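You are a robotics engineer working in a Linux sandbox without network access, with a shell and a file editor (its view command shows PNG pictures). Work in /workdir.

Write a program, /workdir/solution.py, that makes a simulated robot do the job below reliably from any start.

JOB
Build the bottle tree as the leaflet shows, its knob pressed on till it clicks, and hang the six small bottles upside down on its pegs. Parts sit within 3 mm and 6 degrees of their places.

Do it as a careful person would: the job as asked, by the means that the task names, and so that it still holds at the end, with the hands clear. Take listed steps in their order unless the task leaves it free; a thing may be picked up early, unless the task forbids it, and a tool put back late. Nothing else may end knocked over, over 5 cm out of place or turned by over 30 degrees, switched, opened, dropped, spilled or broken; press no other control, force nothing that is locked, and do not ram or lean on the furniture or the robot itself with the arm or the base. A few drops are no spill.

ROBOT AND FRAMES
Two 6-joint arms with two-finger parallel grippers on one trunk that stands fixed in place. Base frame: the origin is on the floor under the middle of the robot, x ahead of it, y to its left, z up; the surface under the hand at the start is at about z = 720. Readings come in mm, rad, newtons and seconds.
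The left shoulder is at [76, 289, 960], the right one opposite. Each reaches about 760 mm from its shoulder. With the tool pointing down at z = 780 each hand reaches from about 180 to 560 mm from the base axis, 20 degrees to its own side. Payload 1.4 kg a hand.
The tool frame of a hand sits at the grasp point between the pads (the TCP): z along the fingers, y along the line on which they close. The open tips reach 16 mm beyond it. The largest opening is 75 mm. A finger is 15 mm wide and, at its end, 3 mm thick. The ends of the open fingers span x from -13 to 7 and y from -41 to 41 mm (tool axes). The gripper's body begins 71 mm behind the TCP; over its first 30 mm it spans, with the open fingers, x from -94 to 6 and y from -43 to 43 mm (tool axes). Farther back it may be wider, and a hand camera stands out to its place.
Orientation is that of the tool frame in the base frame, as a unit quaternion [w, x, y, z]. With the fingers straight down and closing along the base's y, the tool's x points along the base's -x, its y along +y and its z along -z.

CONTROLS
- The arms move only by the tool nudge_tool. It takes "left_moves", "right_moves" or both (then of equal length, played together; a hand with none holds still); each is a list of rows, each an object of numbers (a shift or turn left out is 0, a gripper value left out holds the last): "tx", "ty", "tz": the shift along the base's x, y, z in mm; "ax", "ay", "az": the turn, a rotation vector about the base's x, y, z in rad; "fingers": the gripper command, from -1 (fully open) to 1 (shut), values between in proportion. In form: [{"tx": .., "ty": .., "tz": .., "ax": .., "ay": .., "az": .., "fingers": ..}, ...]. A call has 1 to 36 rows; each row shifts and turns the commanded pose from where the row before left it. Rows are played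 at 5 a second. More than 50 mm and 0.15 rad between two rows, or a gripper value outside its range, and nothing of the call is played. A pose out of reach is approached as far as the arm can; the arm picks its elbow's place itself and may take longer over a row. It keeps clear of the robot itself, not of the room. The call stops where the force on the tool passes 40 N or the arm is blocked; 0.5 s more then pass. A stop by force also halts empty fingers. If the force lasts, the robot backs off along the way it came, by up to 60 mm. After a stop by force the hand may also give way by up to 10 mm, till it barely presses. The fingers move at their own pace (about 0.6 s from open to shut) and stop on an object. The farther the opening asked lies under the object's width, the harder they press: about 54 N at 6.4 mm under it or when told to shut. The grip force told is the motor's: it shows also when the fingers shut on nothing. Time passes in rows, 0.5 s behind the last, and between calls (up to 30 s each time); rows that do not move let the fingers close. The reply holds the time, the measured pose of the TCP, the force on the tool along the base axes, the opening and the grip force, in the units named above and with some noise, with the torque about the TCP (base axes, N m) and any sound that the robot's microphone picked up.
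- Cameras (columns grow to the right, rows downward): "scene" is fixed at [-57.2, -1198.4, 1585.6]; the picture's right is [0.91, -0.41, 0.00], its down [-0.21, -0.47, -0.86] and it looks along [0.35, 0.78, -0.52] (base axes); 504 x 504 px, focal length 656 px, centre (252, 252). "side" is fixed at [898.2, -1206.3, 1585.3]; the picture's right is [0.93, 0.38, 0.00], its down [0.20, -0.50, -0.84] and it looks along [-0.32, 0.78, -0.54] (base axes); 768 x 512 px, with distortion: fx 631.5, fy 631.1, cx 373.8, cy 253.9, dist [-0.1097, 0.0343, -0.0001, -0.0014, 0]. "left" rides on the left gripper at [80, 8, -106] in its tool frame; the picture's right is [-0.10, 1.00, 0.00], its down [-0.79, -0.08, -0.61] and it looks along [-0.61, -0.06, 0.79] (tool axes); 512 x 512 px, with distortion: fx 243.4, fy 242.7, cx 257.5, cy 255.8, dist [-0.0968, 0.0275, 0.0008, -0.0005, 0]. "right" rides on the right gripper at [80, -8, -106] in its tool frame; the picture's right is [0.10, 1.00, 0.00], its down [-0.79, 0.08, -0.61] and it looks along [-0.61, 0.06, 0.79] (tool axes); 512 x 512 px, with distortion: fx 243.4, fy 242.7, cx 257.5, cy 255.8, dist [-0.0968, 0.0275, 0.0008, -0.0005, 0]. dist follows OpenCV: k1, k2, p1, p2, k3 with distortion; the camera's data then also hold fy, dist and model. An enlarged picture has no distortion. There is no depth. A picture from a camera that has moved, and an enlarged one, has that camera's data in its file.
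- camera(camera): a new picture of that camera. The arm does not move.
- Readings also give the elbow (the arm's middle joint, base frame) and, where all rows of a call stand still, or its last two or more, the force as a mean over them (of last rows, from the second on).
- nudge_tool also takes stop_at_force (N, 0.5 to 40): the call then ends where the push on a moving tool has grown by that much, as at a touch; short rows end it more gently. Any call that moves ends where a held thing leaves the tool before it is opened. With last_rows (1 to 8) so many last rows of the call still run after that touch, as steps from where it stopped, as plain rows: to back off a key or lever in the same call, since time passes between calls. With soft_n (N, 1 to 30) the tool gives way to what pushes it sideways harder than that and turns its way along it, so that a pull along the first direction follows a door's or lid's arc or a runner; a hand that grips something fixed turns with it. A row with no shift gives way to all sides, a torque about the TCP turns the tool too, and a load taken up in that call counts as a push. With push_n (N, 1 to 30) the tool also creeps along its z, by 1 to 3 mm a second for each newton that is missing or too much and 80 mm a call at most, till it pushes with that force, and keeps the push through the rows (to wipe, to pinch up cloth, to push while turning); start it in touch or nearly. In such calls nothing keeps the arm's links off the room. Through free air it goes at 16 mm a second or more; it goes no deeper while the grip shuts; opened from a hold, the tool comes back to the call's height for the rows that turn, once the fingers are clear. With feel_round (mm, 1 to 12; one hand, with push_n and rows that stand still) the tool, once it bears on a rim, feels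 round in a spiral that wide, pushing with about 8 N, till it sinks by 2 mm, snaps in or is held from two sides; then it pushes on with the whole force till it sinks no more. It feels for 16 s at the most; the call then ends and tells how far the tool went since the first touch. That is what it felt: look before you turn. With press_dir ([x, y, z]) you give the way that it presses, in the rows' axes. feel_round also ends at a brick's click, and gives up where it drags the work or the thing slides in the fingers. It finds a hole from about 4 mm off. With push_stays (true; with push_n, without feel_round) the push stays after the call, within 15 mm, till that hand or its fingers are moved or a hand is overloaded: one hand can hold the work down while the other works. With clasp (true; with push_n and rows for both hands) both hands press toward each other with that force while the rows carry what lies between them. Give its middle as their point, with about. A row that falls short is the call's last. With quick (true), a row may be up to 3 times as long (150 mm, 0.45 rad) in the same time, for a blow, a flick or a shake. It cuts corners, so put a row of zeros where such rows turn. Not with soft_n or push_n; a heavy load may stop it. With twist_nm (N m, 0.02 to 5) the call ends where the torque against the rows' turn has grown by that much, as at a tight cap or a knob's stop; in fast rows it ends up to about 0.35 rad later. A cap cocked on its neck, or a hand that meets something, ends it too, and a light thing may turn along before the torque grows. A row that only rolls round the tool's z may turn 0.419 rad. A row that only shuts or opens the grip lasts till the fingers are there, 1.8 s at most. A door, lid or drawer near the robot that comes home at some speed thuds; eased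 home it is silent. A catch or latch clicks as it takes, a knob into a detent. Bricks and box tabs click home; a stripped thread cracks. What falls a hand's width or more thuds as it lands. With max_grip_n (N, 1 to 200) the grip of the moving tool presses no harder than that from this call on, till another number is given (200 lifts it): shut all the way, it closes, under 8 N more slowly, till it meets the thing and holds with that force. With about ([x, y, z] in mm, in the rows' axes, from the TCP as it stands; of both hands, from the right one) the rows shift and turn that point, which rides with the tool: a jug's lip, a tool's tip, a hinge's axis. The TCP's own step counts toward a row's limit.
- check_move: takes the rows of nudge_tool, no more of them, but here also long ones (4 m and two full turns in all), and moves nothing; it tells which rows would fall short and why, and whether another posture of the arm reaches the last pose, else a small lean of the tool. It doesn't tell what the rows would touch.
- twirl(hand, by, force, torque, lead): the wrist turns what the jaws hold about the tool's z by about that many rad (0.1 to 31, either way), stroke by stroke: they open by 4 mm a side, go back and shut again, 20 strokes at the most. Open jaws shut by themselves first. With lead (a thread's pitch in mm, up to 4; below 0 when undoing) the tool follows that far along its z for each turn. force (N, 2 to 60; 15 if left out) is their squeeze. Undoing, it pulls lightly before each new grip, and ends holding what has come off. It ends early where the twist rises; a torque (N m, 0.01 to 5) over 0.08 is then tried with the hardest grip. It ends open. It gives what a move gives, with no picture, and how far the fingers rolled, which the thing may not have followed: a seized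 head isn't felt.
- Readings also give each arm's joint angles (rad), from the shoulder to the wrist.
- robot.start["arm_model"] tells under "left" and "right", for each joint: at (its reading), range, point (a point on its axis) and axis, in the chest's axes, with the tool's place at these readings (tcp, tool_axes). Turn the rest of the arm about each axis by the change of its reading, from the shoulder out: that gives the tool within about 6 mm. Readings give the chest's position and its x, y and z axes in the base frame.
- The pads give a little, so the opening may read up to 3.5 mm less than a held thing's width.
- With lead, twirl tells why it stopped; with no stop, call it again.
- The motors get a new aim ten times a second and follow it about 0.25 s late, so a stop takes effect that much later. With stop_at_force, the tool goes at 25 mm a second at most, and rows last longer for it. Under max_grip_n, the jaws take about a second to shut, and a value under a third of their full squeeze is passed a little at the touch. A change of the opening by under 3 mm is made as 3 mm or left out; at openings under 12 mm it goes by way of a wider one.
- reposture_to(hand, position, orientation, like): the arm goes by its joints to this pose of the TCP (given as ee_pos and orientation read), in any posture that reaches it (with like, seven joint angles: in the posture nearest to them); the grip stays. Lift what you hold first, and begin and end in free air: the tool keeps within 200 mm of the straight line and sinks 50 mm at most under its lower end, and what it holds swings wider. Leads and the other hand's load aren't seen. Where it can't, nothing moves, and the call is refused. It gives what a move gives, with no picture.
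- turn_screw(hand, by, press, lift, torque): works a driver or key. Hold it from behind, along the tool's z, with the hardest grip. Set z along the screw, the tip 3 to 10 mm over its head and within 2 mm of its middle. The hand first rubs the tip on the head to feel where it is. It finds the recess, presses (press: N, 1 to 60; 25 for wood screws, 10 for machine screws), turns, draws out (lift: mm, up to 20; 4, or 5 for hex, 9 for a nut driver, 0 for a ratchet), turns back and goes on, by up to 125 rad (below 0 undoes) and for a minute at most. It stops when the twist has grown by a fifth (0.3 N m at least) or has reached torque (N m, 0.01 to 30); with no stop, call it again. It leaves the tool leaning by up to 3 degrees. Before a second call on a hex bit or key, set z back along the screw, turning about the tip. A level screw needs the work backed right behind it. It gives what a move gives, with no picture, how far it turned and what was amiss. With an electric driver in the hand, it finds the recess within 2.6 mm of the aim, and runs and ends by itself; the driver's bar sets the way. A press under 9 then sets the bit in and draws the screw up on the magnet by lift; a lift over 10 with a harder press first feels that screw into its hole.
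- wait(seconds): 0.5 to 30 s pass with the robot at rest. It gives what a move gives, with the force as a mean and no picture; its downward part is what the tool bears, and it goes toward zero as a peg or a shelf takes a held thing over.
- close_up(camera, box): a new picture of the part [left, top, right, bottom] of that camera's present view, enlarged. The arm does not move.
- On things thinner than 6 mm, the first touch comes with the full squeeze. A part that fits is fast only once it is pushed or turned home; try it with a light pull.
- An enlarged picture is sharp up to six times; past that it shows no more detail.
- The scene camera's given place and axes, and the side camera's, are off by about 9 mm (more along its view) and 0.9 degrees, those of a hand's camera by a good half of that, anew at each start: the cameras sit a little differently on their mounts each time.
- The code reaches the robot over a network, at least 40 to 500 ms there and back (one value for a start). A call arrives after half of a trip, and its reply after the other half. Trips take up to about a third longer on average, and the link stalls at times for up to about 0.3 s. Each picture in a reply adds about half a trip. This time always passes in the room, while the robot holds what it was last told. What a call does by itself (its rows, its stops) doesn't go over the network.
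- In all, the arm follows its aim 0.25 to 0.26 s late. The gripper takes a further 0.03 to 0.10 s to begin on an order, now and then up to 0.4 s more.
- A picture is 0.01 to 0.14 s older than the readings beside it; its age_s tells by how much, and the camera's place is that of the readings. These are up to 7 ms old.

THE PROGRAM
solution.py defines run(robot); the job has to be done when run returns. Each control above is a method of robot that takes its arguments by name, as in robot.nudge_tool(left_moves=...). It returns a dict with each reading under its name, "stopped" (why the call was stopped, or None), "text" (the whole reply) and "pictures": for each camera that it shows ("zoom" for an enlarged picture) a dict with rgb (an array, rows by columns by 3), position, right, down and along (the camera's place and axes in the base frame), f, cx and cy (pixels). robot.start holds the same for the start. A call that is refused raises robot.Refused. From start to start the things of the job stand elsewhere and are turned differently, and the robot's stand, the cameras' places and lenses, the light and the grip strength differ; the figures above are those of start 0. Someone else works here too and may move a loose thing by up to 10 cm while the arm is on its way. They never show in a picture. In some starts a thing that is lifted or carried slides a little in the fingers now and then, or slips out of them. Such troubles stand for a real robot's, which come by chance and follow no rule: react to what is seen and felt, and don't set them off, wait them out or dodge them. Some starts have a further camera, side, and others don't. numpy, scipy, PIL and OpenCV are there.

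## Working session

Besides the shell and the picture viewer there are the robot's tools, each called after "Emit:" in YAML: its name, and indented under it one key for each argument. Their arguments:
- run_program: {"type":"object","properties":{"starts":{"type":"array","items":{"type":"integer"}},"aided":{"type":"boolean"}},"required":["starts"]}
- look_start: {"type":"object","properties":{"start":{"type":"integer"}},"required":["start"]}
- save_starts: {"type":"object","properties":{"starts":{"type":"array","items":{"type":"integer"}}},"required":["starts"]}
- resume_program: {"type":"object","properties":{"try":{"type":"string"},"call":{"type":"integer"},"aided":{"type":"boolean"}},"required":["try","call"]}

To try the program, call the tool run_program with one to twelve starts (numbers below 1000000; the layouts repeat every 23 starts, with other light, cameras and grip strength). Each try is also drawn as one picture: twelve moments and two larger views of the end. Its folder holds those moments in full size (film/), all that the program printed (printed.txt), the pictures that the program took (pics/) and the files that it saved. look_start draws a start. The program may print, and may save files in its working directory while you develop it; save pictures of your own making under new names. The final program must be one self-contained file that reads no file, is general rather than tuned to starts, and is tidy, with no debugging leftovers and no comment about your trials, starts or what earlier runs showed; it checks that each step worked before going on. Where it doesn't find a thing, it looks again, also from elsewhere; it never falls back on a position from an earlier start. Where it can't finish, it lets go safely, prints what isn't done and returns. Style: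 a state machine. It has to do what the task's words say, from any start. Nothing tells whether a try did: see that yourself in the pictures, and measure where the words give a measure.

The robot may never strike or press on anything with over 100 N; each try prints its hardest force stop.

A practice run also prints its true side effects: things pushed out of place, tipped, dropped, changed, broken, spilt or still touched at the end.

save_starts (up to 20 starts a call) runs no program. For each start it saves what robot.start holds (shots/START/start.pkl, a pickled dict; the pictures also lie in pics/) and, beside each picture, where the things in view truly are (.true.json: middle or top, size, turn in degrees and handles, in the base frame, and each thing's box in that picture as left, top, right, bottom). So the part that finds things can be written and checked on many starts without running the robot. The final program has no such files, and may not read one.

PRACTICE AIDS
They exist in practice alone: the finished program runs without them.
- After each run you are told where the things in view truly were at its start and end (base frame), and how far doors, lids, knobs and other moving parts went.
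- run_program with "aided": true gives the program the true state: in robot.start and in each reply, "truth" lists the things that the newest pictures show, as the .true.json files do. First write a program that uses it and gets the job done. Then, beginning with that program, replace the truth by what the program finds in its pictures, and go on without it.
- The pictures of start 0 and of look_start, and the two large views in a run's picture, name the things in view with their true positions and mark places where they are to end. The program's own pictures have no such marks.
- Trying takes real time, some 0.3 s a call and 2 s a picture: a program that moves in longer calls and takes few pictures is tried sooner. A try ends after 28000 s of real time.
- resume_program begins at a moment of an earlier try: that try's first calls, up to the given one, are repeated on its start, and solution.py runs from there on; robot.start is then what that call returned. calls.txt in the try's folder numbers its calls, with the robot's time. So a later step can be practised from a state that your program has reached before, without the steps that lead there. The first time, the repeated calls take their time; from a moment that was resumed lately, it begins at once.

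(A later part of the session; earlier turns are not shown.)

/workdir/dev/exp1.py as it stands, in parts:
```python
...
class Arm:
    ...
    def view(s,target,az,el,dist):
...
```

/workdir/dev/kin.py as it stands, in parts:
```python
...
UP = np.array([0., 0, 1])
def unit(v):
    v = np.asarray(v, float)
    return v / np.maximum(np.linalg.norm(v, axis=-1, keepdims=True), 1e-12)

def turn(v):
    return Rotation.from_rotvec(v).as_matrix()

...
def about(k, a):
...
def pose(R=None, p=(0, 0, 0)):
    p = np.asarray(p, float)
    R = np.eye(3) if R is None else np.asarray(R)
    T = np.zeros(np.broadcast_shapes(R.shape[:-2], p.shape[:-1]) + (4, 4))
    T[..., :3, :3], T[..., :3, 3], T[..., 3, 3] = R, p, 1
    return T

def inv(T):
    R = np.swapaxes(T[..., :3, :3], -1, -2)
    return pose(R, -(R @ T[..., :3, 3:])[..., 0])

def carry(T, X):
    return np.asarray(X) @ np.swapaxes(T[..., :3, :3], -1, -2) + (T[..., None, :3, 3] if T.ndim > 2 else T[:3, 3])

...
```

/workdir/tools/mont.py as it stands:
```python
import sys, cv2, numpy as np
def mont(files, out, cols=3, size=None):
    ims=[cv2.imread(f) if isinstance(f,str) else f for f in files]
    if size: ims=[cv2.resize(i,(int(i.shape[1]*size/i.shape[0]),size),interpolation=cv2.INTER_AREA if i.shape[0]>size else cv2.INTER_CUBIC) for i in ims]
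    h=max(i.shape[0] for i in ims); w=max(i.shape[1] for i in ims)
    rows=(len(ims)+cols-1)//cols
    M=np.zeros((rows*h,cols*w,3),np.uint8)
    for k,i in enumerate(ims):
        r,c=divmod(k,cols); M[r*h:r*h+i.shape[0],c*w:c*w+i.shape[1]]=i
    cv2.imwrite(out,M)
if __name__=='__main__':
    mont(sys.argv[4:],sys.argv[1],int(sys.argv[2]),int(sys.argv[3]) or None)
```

View /workdir/tmp/m1.png

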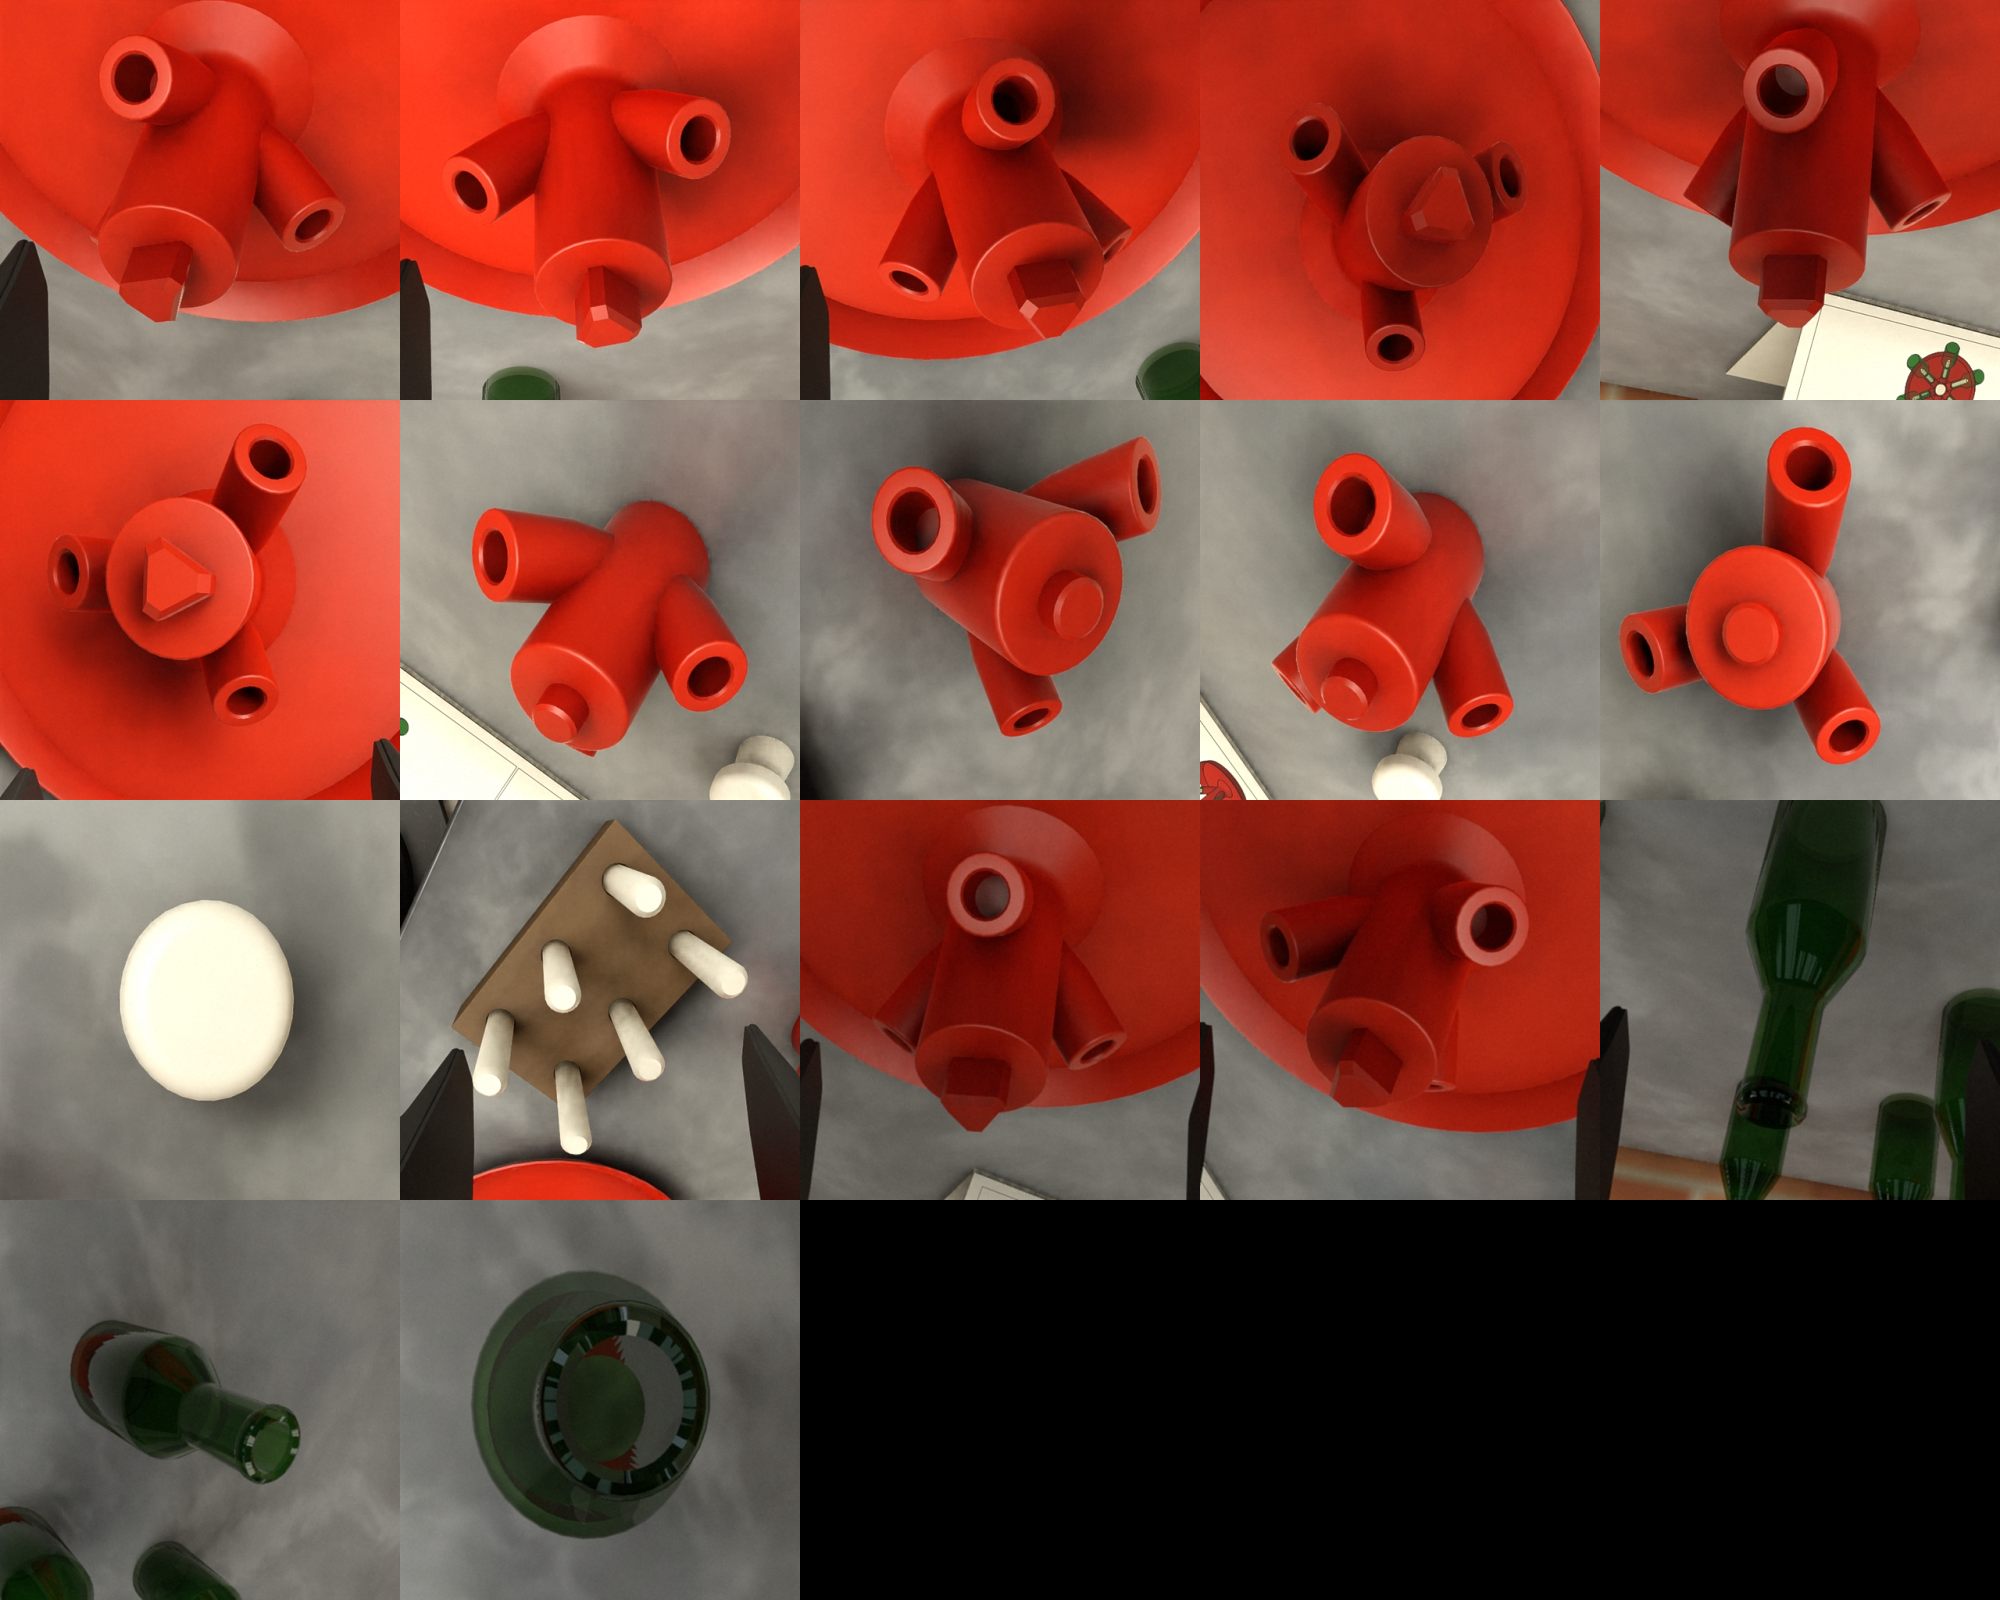

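View /workdir/tmp/m2.png

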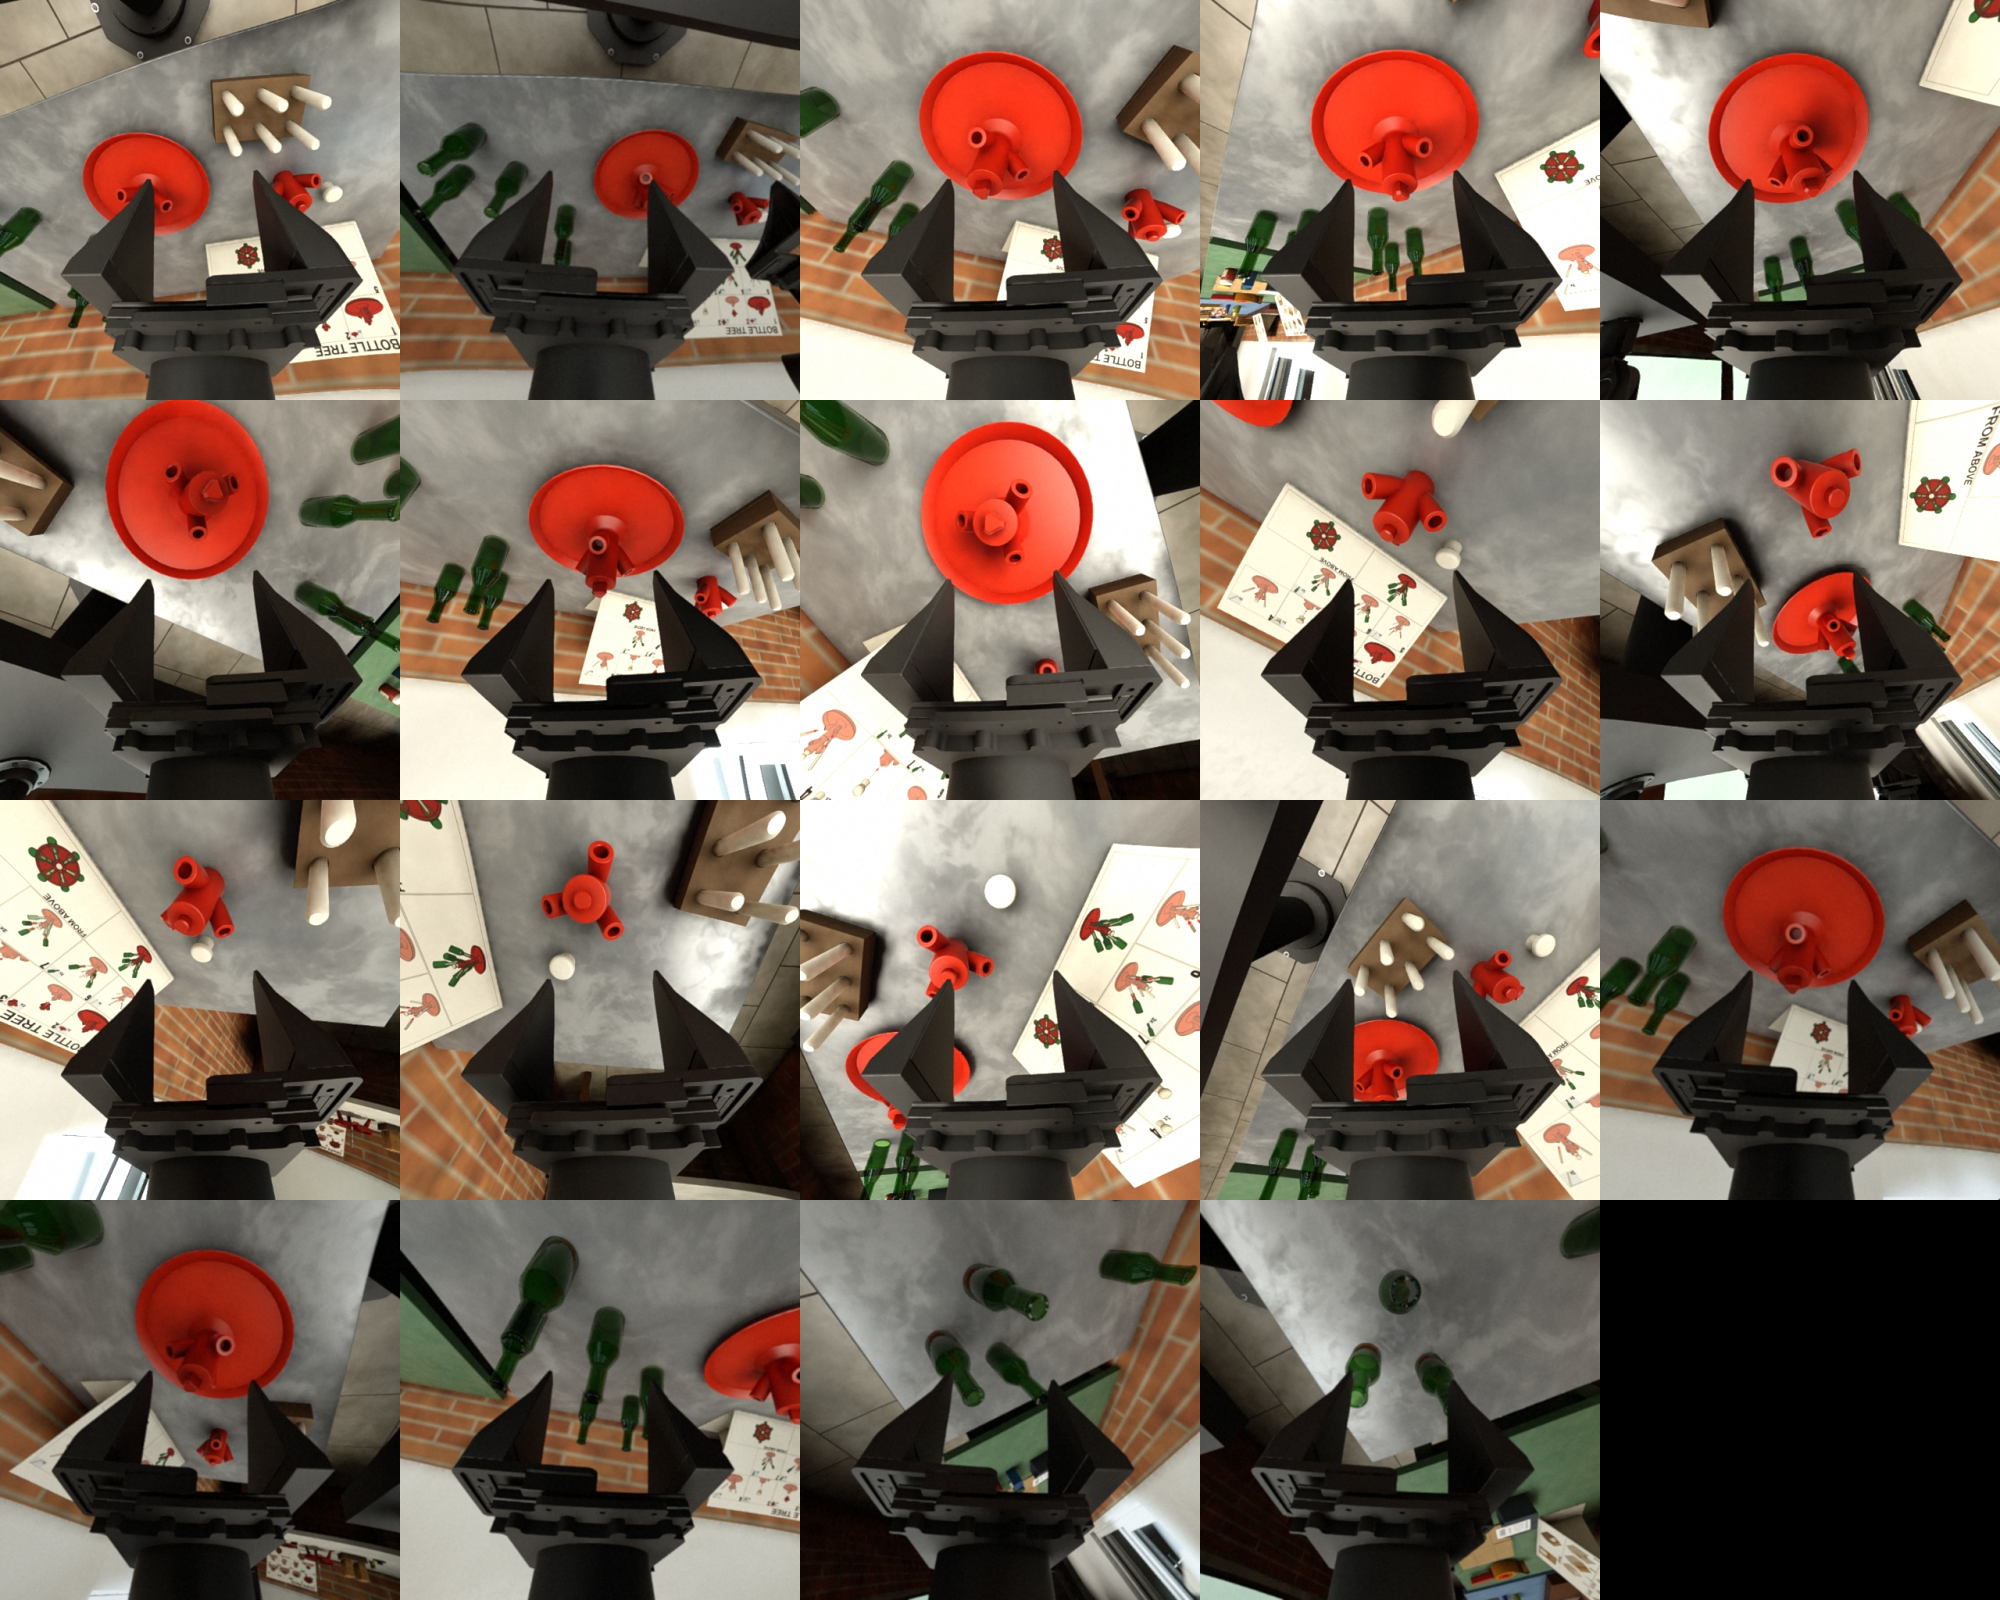

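```bash
cd /workdir; cat > dev/vis0.py <<'E'
# prototype: lathe models, contours, edge search (used for offline shape calibration)
import cv2, numpy as np
from kin import *

class View:
    def __init__(s,p):
        s.rgb=np.asarray(p['rgb'])[...,:3].astype(np.float32)
        s.h,s.w=s.rgb.shape[:2]
        s.f=np.array([p['f'],p.get('fy',p['f'])],float); s.c=np.array([p['cx'],p['cy']],float)-0.5
        s.dist=np.array(p['dist'],float) if p.get('dist') is not None else np.zeros(5)
        U,_,V=np.linalg.svd(np.stack([p['right'],p['down'],p['along']],1))
        s.T=pose(U@V,p['position'])
        s.log=cv2.GaussianBlur(np.log(s.rgb+25),(0,0),0.8)
    def pix(s,X):
        u=X[...,:2]/np.maximum(X[...,2:],1e-3); k1,k2,p1,p2,k3=s.dist
        x,y=u[...,0],u[...,1]; r=x*x+y*y; g=1+r*(k1+r*(k2+r*k3))
        return np.stack([x*g+2*p1*x*y+p2*(r+2*x*x),y*g+p1*(r+2*y*y)+2*p2*x*y],-1)*s.f+s.c

def basis(a):
    e=unit(np.cross([0,1.,0] if abs(a[1])<.9 else [1.,0,0],a)); return np.stack([e,np.cross(a,e),a],1)

def hits(lathes,P,D,tmin,tmax):
    out=np.zeros(len(P),bool)
    for F,prof,_ in lathes:
        p=(P-F[:3,3])@F[:3,:3]; d=D@F[:3,:3]
        for (r0,h0),(r1,h1) in zip(prof[:-1],prof[1:]):
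            if abs(h1-h0)<1e-6:
                t=(h0-p[:,2])/np.where(abs(d[:,2])<1e-9,1e-9,d[:,2]); r=np.hypot(*(p[:,:2]+t[:,None]*d[:,:2]).T)
                out|=(t>tmin)&(t<tmax)&(r>=min(r0,r1))&(r<=max(r0,r1))
            else:
                k=(r1-r0)/(h1-h0); rp=r0+k*(p[:,2]-h0)
                a=d[:,0]**2+d[:,1]**2-(k*d[:,2])**2; b=p[:,0]*d[:,0]+p[:,1]*d[:,1]-rp*k*d[:,2]; c=p[:,0]**2+p[:,1]**2-rp*rp
                q=b*b-a*c; a=np.where(abs(a)<1e-12,1e-12,a)
                for sg in(-1,1):
                    t=(-b+sg*np.sqrt(np.maximum(q,0)))/a; h=p[:,2]+t*d[:,2]
                    out|=(q>0)&(t>tmin)&(t<tmax)&(h>=min(h0,h1))&(h<=max(h0,h1))
    return out

def samples(lathes,c,step):
    """rows: lathe, profile position, phi, kind(0 line sil,1 circle sil,2 crease)"""
    S=[]
    for li,(F,prof,crease) in enumerate(lathes):
        cl=(c-F[:3,3])@F[:3,:3]; rho=np.hypot(*cl[:2]); pc=np.arctan2(cl[1],cl[0]); prof=np.array(prof,float)
        dd=np.diff(prof,axis=0); N=unit(np.stack([dd[:,1],-dd[:,0]],1))
        for i,(n,(r,h)) in enumerate(zip(N,prof)):
            if n[0]>0.05:
                v=(r-n[1]/n[0]*(cl[2]-h))/rho
                L=np.hypot(*dd[i]); m=int(L/step)
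                if abs(v)<1 and m:
                    for sg in(-1,1):
                        for t in(np.arange(m)+.5)/m: S.append((li,i+t,pc+sg*np.arccos(v),0))
            if i>0 and r>0:
                m=max(12,int(2*np.pi*r/step)); ph=np.arange(m)*2*np.pi/m
                fa=[nn[0]*(rho*np.cos(ph-pc)-r)+nn[1]*(cl[2]-h)>0 for nn in(N[i-1],n)]
                convex=N[i-1][0]*n[1]-N[i-1][1]*n[0]>0
                for p_,a,b in zip(ph,*fa):
                    if a!=b and convex: S.append((li,i,p_,1))
                    elif a and b and i in crease: S.append((li,i,p_,2))
    return np.array(S)

def points(lathes,S):
    P=np.zeros((len(S),3));Tn=P.copy();Nn=P.copy()
    for li,(F,prof,_) in enumerate(lathes):
        m=S[:,0]==li; prof=np.array(prof,float); u=S[m,1]; ph=S[m,2]; ix=np.arange(len(prof))
        r=np.interp(u,ix,prof[:,0]);h=np.interp(u,ix,prof[:,1])
        dd=unit(np.diff(prof,axis=0)); i=np.minimum(u.astype(int),len(dd)-1); d=dd[i]
        line=(S[m,3]==0)[:,None]; d=np.where(line,d,unit(d+dd[np.maximum(i-1,0)]))
        e=np.stack([np.cos(ph),np.sin(ph),0*ph],1)
        P[m]=(e*r[:,None]+UP*h[:,None])@F[:3,:3].T+F[:3,3]
        Tn[m]=np.where(line,e*d[:,:1]+UP*d[:,1:],np.cross(UP,e))@F[:3,:3].T
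        Nn[m]=(e*d[:,1:]-UP*d[:,:1])@F[:3,:3].T
    return P,Tn,Nn

def visible(lathes,T,view,step):
    c=inv(T)[:3,3]; S=samples(lathes,c,step); P,Tn,Nn=points(lathes,S)
    Q=P+.25*Nn; ok=~hits(lathes,Q,c-Q,0.001,1)
    X=carry(T,P); u=view.pix(X); ok&=(X[:,2]>10)&(u>2).all(1)&(u<[view.w-3,view.h-3]).all(1)
    t=unit(view.pix(carry(T,P+.1*Tn))-u); n=np.stack([t[:,1],-t[:,0]],1)
    n*=np.sign((n*(view.pix(carry(T,P+.1*Nn))-u)).sum(1)+1e-12)[:,None]
    return S[ok],u[ok],n[ok]

def profile(view,u,n,W):
    s=np.arange(-W-1,W+1.01,.5); t=np.stack([n[:,1],-n[:,0]],1); acc=0
    for k in(-2,-1,0,1,2):
        g=(u+k*t)[:,None]+s[None,:,None]*n[:,None]
        acc=acc+cv2.remap(view.log,g[...,0].astype(np.float32),g[...,1].astype(np.float32),cv2.INTER_LINEAR,borderMode=cv2.BORDER_REPLICATE)
    return s[1:-1],(acc[:,2:]-acc[:,:-2])/5

def search(view,u,n,W):
    s,G=profile(view,u,n,W); g=np.linalg.norm(G,axis=2)
    pk=(g[:,1:-1]>g[:,:-2])&(g[:,1:-1]>=g[:,2:])
    sc=np.where(pk,g[:,1:-1]*np.exp(-.5*(s[1:-1]/(.6*W))**2),0); j=sc.argmax(1)+1; i=np.arange(len(u))
    a,b,c=g[i,j-1],g[i,j],g[i,j+1]
    return s[j]+.25*(a-c)/np.minimum(a-2*b+c,-1e-9),np.where(sc.max(1)>0,b,0)

def draw(view,u,col=(0,255,255),k=2,im=None):
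    if im is None: im=cv2.resize(view.rgb[...,::-1].astype(np.uint8),None,fx=k,fy=k,interpolation=cv2.INTER_CUBIC)
    for p in u: cv2.circle(im,tuple(int(v) for v in ((p+.5)*k-.5)*16),16,col,-1,cv2.LINE_AA,4)
    return im
E
cat > dev/cal1.py <<'E'
import sys; sys.path[:0]=['/workdir/dev','/workdir/tools']
from vis0 import *
from mont import mont
import pickle,json
np.set_printoptions(precision=2,suppress=True,linewidth=170)
D=dict(rb=117,rt=130,ht=22,wall=3,fl=4,sk=38,skh=16,rc=24,hc=110,tilt=35,mr=48,mz=80,ro=13,ri=8,
  trc=24,thc=85,tmr=48,tmz=60,sr=9,sh=97)
def sockets(D,mr,mz):
    t=np.radians(D['tilt']);L=[]
    for k in range(3):
        F=pose(about(2,k*2*np.pi/3))@pose(about(1,t),[mr,0,mz])
        L.append((F,[(0,-58),(D['ro'],-58),(D['ro'],0),(D['ri'],0),(D['ri'],-28),(0,-28)],[2,3]))
    return L
def foot(D):
    return [(pose(),[(0,0),(D['rb'],0),(D['rt'],D['ht']),(D['rt']-D['wall'],D['ht']),(D['rb']-D['wall'],D['fl']),(D['sk'],D['fl']),(D['rc'],D['skh']),(D['rc'],D['hc']),(0,D['hc'])],[4,5,7])]+sockets(D,D['mr'],D['mz'])
def tier(D):
    return [(pose(),[(0,0),(D['trc'],0),(D['trc'],D['thc']),(D['sr'],D['thc']),(D['sr'],D['sh']-1.5),(D['sr']-1.5,D['sh']),(0,D['sh'])],[2])]+sockets(D,D['tmr'],D['tmz'])
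LOG=pickle.load(open('/workdir/runs/006_start4/log.pkl','rb'))
pics=[l for l in LOG if l[0]=='pic']
full=[View(l[2]) for l in pics[0::2]];zoom=[View(l[2]) for l in pics[1::2]]
TF=pose(about(2,np.radians(-179)),[453,-14,720]);TT=pose(about(2,np.radians(165)),[487,266,720])
if __name__=='__main__':
    ims=[]
    for i in[0,4,5,6,9,12]:
        v=zoom[i];m,T=(tier(D),TT) if 6<=i<10 else(foot(D),TF)
        S,u,n=visible(m,inv(v.T)@T,v,2);ims.append(draw(v,u))
    mont(ims,'/workdir/tmp/m1.png',3,600)
E
python3 dev/cal1.py
```

```text
(no output)
```

View /workdir/tmp/m1.png

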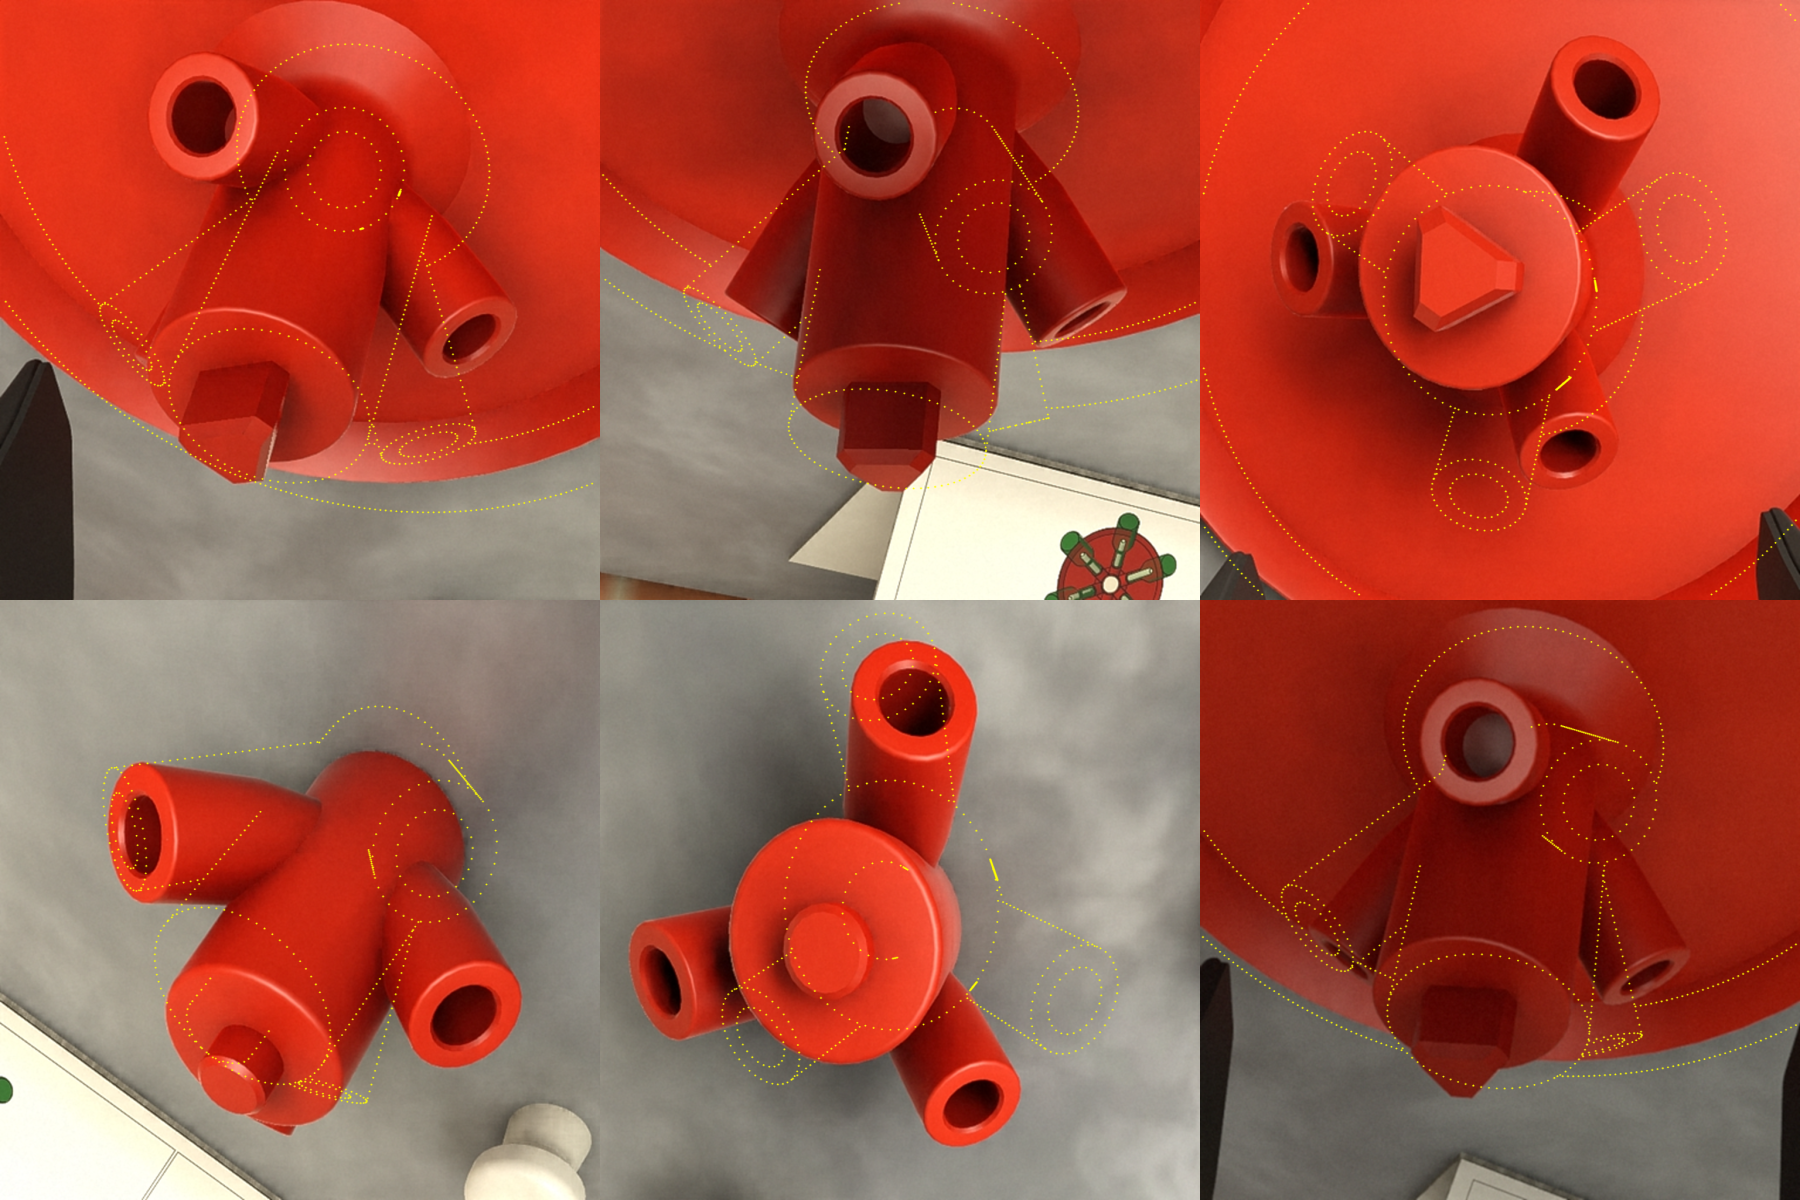

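```bash
cd /workdir; cat > dev/cal2.py <<'E'
from cal1 import *
from scipy.optimize import least_squares
def grad(v,k):
    im=cv2.GaussianBlur(v.log,(0,0),k); gx=cv2.Sobel(im,cv2.CV_32F,1,0)/8; gy=cv2.Sobel(im,cv2.CV_32F,0,1)/8
    a=(gx*gx).sum(2);b=(gy*gy).sum(2);c=(gx*gy).sum(2);m=a+b+(0.012/k)**2
    return (a-b)/m,2*c/m
def coarse(v,m,T,yaws,W=70,k=2.5):
    A,B=grad(v,k);best=(-9,)
    for y in yaws:
        Tc=inv(v.T)@T@pose(about(2,np.radians(y)));S,u,n=visible(m,Tc,v,2)
        ui=np.round(u).astype(int);Ap=np.pad(A,W);Bp=np.pad(B,W);acc=0
        for (x,yy),nn in zip(ui,n):
            acc=acc+Ap[yy:yy+2*W+1,x:x+2*W+1]*(nn[0]**2-nn[1]**2)+Bp[yy:yy+2*W+1,x:x+2*W+1]*2*nn[0]*nn[1]
        acc/=len(u);j=np.unravel_index(acc.argmax(),acc.shape)
        if acc.max()>best[0]:
            X=carry(Tc,[0,0,60.]);d=np.array([j[1]-W,j[0]-W])/v.f
            a=unit(X);b=unit(X/X[2]+[*d,0]);best=(acc.max(),y,pose(turn(np.cross(a,b)))@Tc)
    return best
def joint(model,D,keys,groups,Ws):
    # groups: list of [views, Tcam_body]
    for W in Ws:
        M=[]
        for vs,T in groups:
            mm=[]
            for v in vs:
                Wv=max(2,W*v.f[0]/900) if v.f[0]<300 else W
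                S,u,n=visible(model(D),T,v,1.5 if v.f[0]>300 else 4);s,g=search(v,u,n,Wv);ok=g>0.025
                mm.append((v,S[ok],(u+s[:,None]*n)[ok],n[ok],np.minimum(g[ok]/.12,1)))
            M.append(mm)
        def unpack(x):
            d=dict(D);d.update(zip(keys,x));return d,[T@pose(turn(y[:3]/100),y[3:]) for (vs,T),y in zip(groups,x[len(keys):].reshape(-1,6))]
        def res(x):
            d,Ts=unpack(x);m=model(d);r=[(x[:len(keys)]-[D[k] for k in keys])*.3]
            for mm,T in zip(M,Ts):
                for v,S,u,n,w in mm: r.append(((v.pix(carry(T,points(m,S)[0]))-u)*n).sum(1)*w)
            return np.concatenate(r)
        o=least_squares(res,np.r_[[D[k] for k in keys],np.zeros(6*len(groups))],loss='cauchy',f_scale=max(.4,W/6),max_nfev=6)
        D,Ts=unpack(o.x)
        for g,T in zip(groups,Ts): g[1]=T
        print(W,np.median(abs(o.fun)).round(2),{k:round(D[k],2) for k in keys},flush=True)
    return D
if __name__=='__main__':
    G=[]
    for i in[0,1,2,3,4,5,12,13]:
        sc,y,T=coarse(zoom[i],foot(D),TF,[-30,30]);print(i,sc,y);G.append([[zoom[i],full[i]],T])
    D=joint(foot,D,[],G,[20,14])
    D=joint(foot,D,['rb','ht','fl','sk','rc','hc','tilt','mr','mz','ro','ri'],G,[12,9,6,4,3,3])
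    mont([draw(g[0][0],visible(foot(D),g[1],g[0][0],2)[1]) for g in G[:5]]+[draw(G[0][0][1],visible(foot(D),G[0][1],G[0][0][1],4)[1])],'/workdir/tmp/m1.png',3,640)
    G2=[]
    for i in[6,7,8,9]:
        sc,y,T=coarse(zoom[i],tier(D),TT,[-30,30]);print(i,sc,y);G2.append([[zoom[i]],T])
    D=joint(tier,D,[],G2,[20,14])
    D=joint(tier,D,['trc','thc','tmr','tmz','sr','sh'],G2,[12,9,6,4,3,3])
    mont([draw(g[0][0],visible(tier(D),g[1],g[0][0],2)[1]) for g in G2],'/workdir/tmp/m2.png',2,640)
    pickle.dump((D,[g[1] for g in G],[g[1] for g in G2]),open('/workdir/tmp/cal2.pkl','wb'))
E
time python3 dev/cal2.py
```

```text
0 0.41220467641699926 30
1 0.4800866982828358 30
2 0.5046632181722847 30
3 0.5139637733831286 30
4 0.42921150170459205 30
5 0.4628221527667138 30
12 0.6258133098544035 30
13 0.5177954721135506 30
20 1.46 {}
14 1.22 {}
12 0.64 {'rb': np.float64(118.3), 'ht': np.float64(22.07), 'fl': np.float64(5.98), 'sk': np.float64(39.66), 'rc': np.float64(23.98), 'hc': np.float64(110.57), 'tilt': np.float64(36.35), 'mr': np.float64(47.68), 'mz': np.float64(77.49), 'ro': np.float64(13.01), 'ri': np.float64(7.8)}
9 0.37 {'rb': np.float64(119.2), 'ht': np.float64(19.59), 'fl': np.float64(2.8), 'sk': np.float64(40.2), 'rc': np.float64(24.06), 'hc': np.float64(107.27), 'tilt': np.float64(37.74), 'mr': np.float64(48.24), 'mz': np.float64(71.88), 'ro': np.float64(13.23), 'ri': np.float64(7.78)}
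6 0.31 {'rb': np.float64(119.5), 'ht': np.float64(21.73), 'fl': np.float64(4.55), 'sk': np.float64(40.32), 'rc': np.float64(24.12), 'hc': np.float64(109.2), 'tilt': np.float64(37.63), 'mr': np.float64(48.41), 'mz': np.float64(73.49), 'ro': np.float64(13.33), 'ri': np.float64(7.81)}
4 0.29 {'rb': np.float64(119.55), 'ht': np.float64(22.05), 'fl': np.float64(4.8), 'sk': np.float64(40.35), 'rc': np.float64(24.15), 'hc': np.float64(109.38), 'tilt': np.float64(37.5), 'mr': np.float64(48.43), 'mz': np.float64(73.71), 'ro': np.float64(13.37), 'ri': np.float64(7.81)}
3 0.28 {'rb': np.float64(119.55), 'ht': np.float64(22.02), 'fl': np.float64(4.77), 'sk': np.float64(40.36), 'rc': np.float64(24.16), 'hc': np.float64(109.34), 'tilt': np.float64(37.43), 'mr': np.float64(48.44), 'mz': np.float64(73.71), 'ro': np.float64(13.39), 'ri': np.float64(7.84)}
3 0.28 {'rb': np.float64(119.56), 'ht': np.float64(22.06), 'fl': np.float64(4.8), 'sk': np.float64(40.36), 'rc': np.float64(24.17), 'hc': np.float64(109.35), 'tilt': np.float64(37.43), 'mr': np.float64(48.44), 'mz': np.float64(73.75), 'ro': np.float64(13.39), 'ri': np.float64(7.87)}
6 0.504869065468393 -30
7 0.577589252686033 -30
8 0.4343188913814152 -30
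9 0.613499196572487 -30
20 2.92 {}
14 2.24 {}
12 1.4 {'trc': np.float64(24.22), 'thc': np.float64(83.05), 'tmr': np.float64(48.2), 'tmz': np.float64(64.92), 'sr': np.float64(8.92), 'sh': np.float64(97.42)}
9 0.79 {'trc': np.float64(24.42), 'thc': np.float64(85.82), 'tmr': np.float64(48.91), 'tmz': np.float64(67.49), 'sr': np.float64(9.05), 'sh': np.float64(99.57)}
6 0.49 {'trc': np.float64(24.27), 'thc': np.float64(84.9), 'tmr': np.float64(48.59), 'tmz': np.float64(66.76), 'sr': np.float64(8.98), 'sh': np.float64(98.65)}
4 0.43 {'trc': np.float64(24.28), 'thc': np.float64(84.68), 'tmr': np.float64(48.58), 'tmz': np.float64(66.62), 'sr': np.float64(9.0), 'sh': np.float64(98.52)}
3 0.41 {'trc': np.float64(24.3), 'thc': np.float64(84.6), 'tmr': np.float64(48.57), 'tmz': np.float64(66.65), 'sr': np.float64(9.0), 'sh': np.float64(98.58)}
3 0.41 {'trc': np.float64(24.31), 'thc': np.float64(84.61), 'tmr': np.float64(48.57), 'tmz': np.float64(66.71), 'sr': np.float64(9.0), 'sh': np.float64(98.64)}
real	0m37.231s
user	0m46.127s
sys	0m0.676s
```

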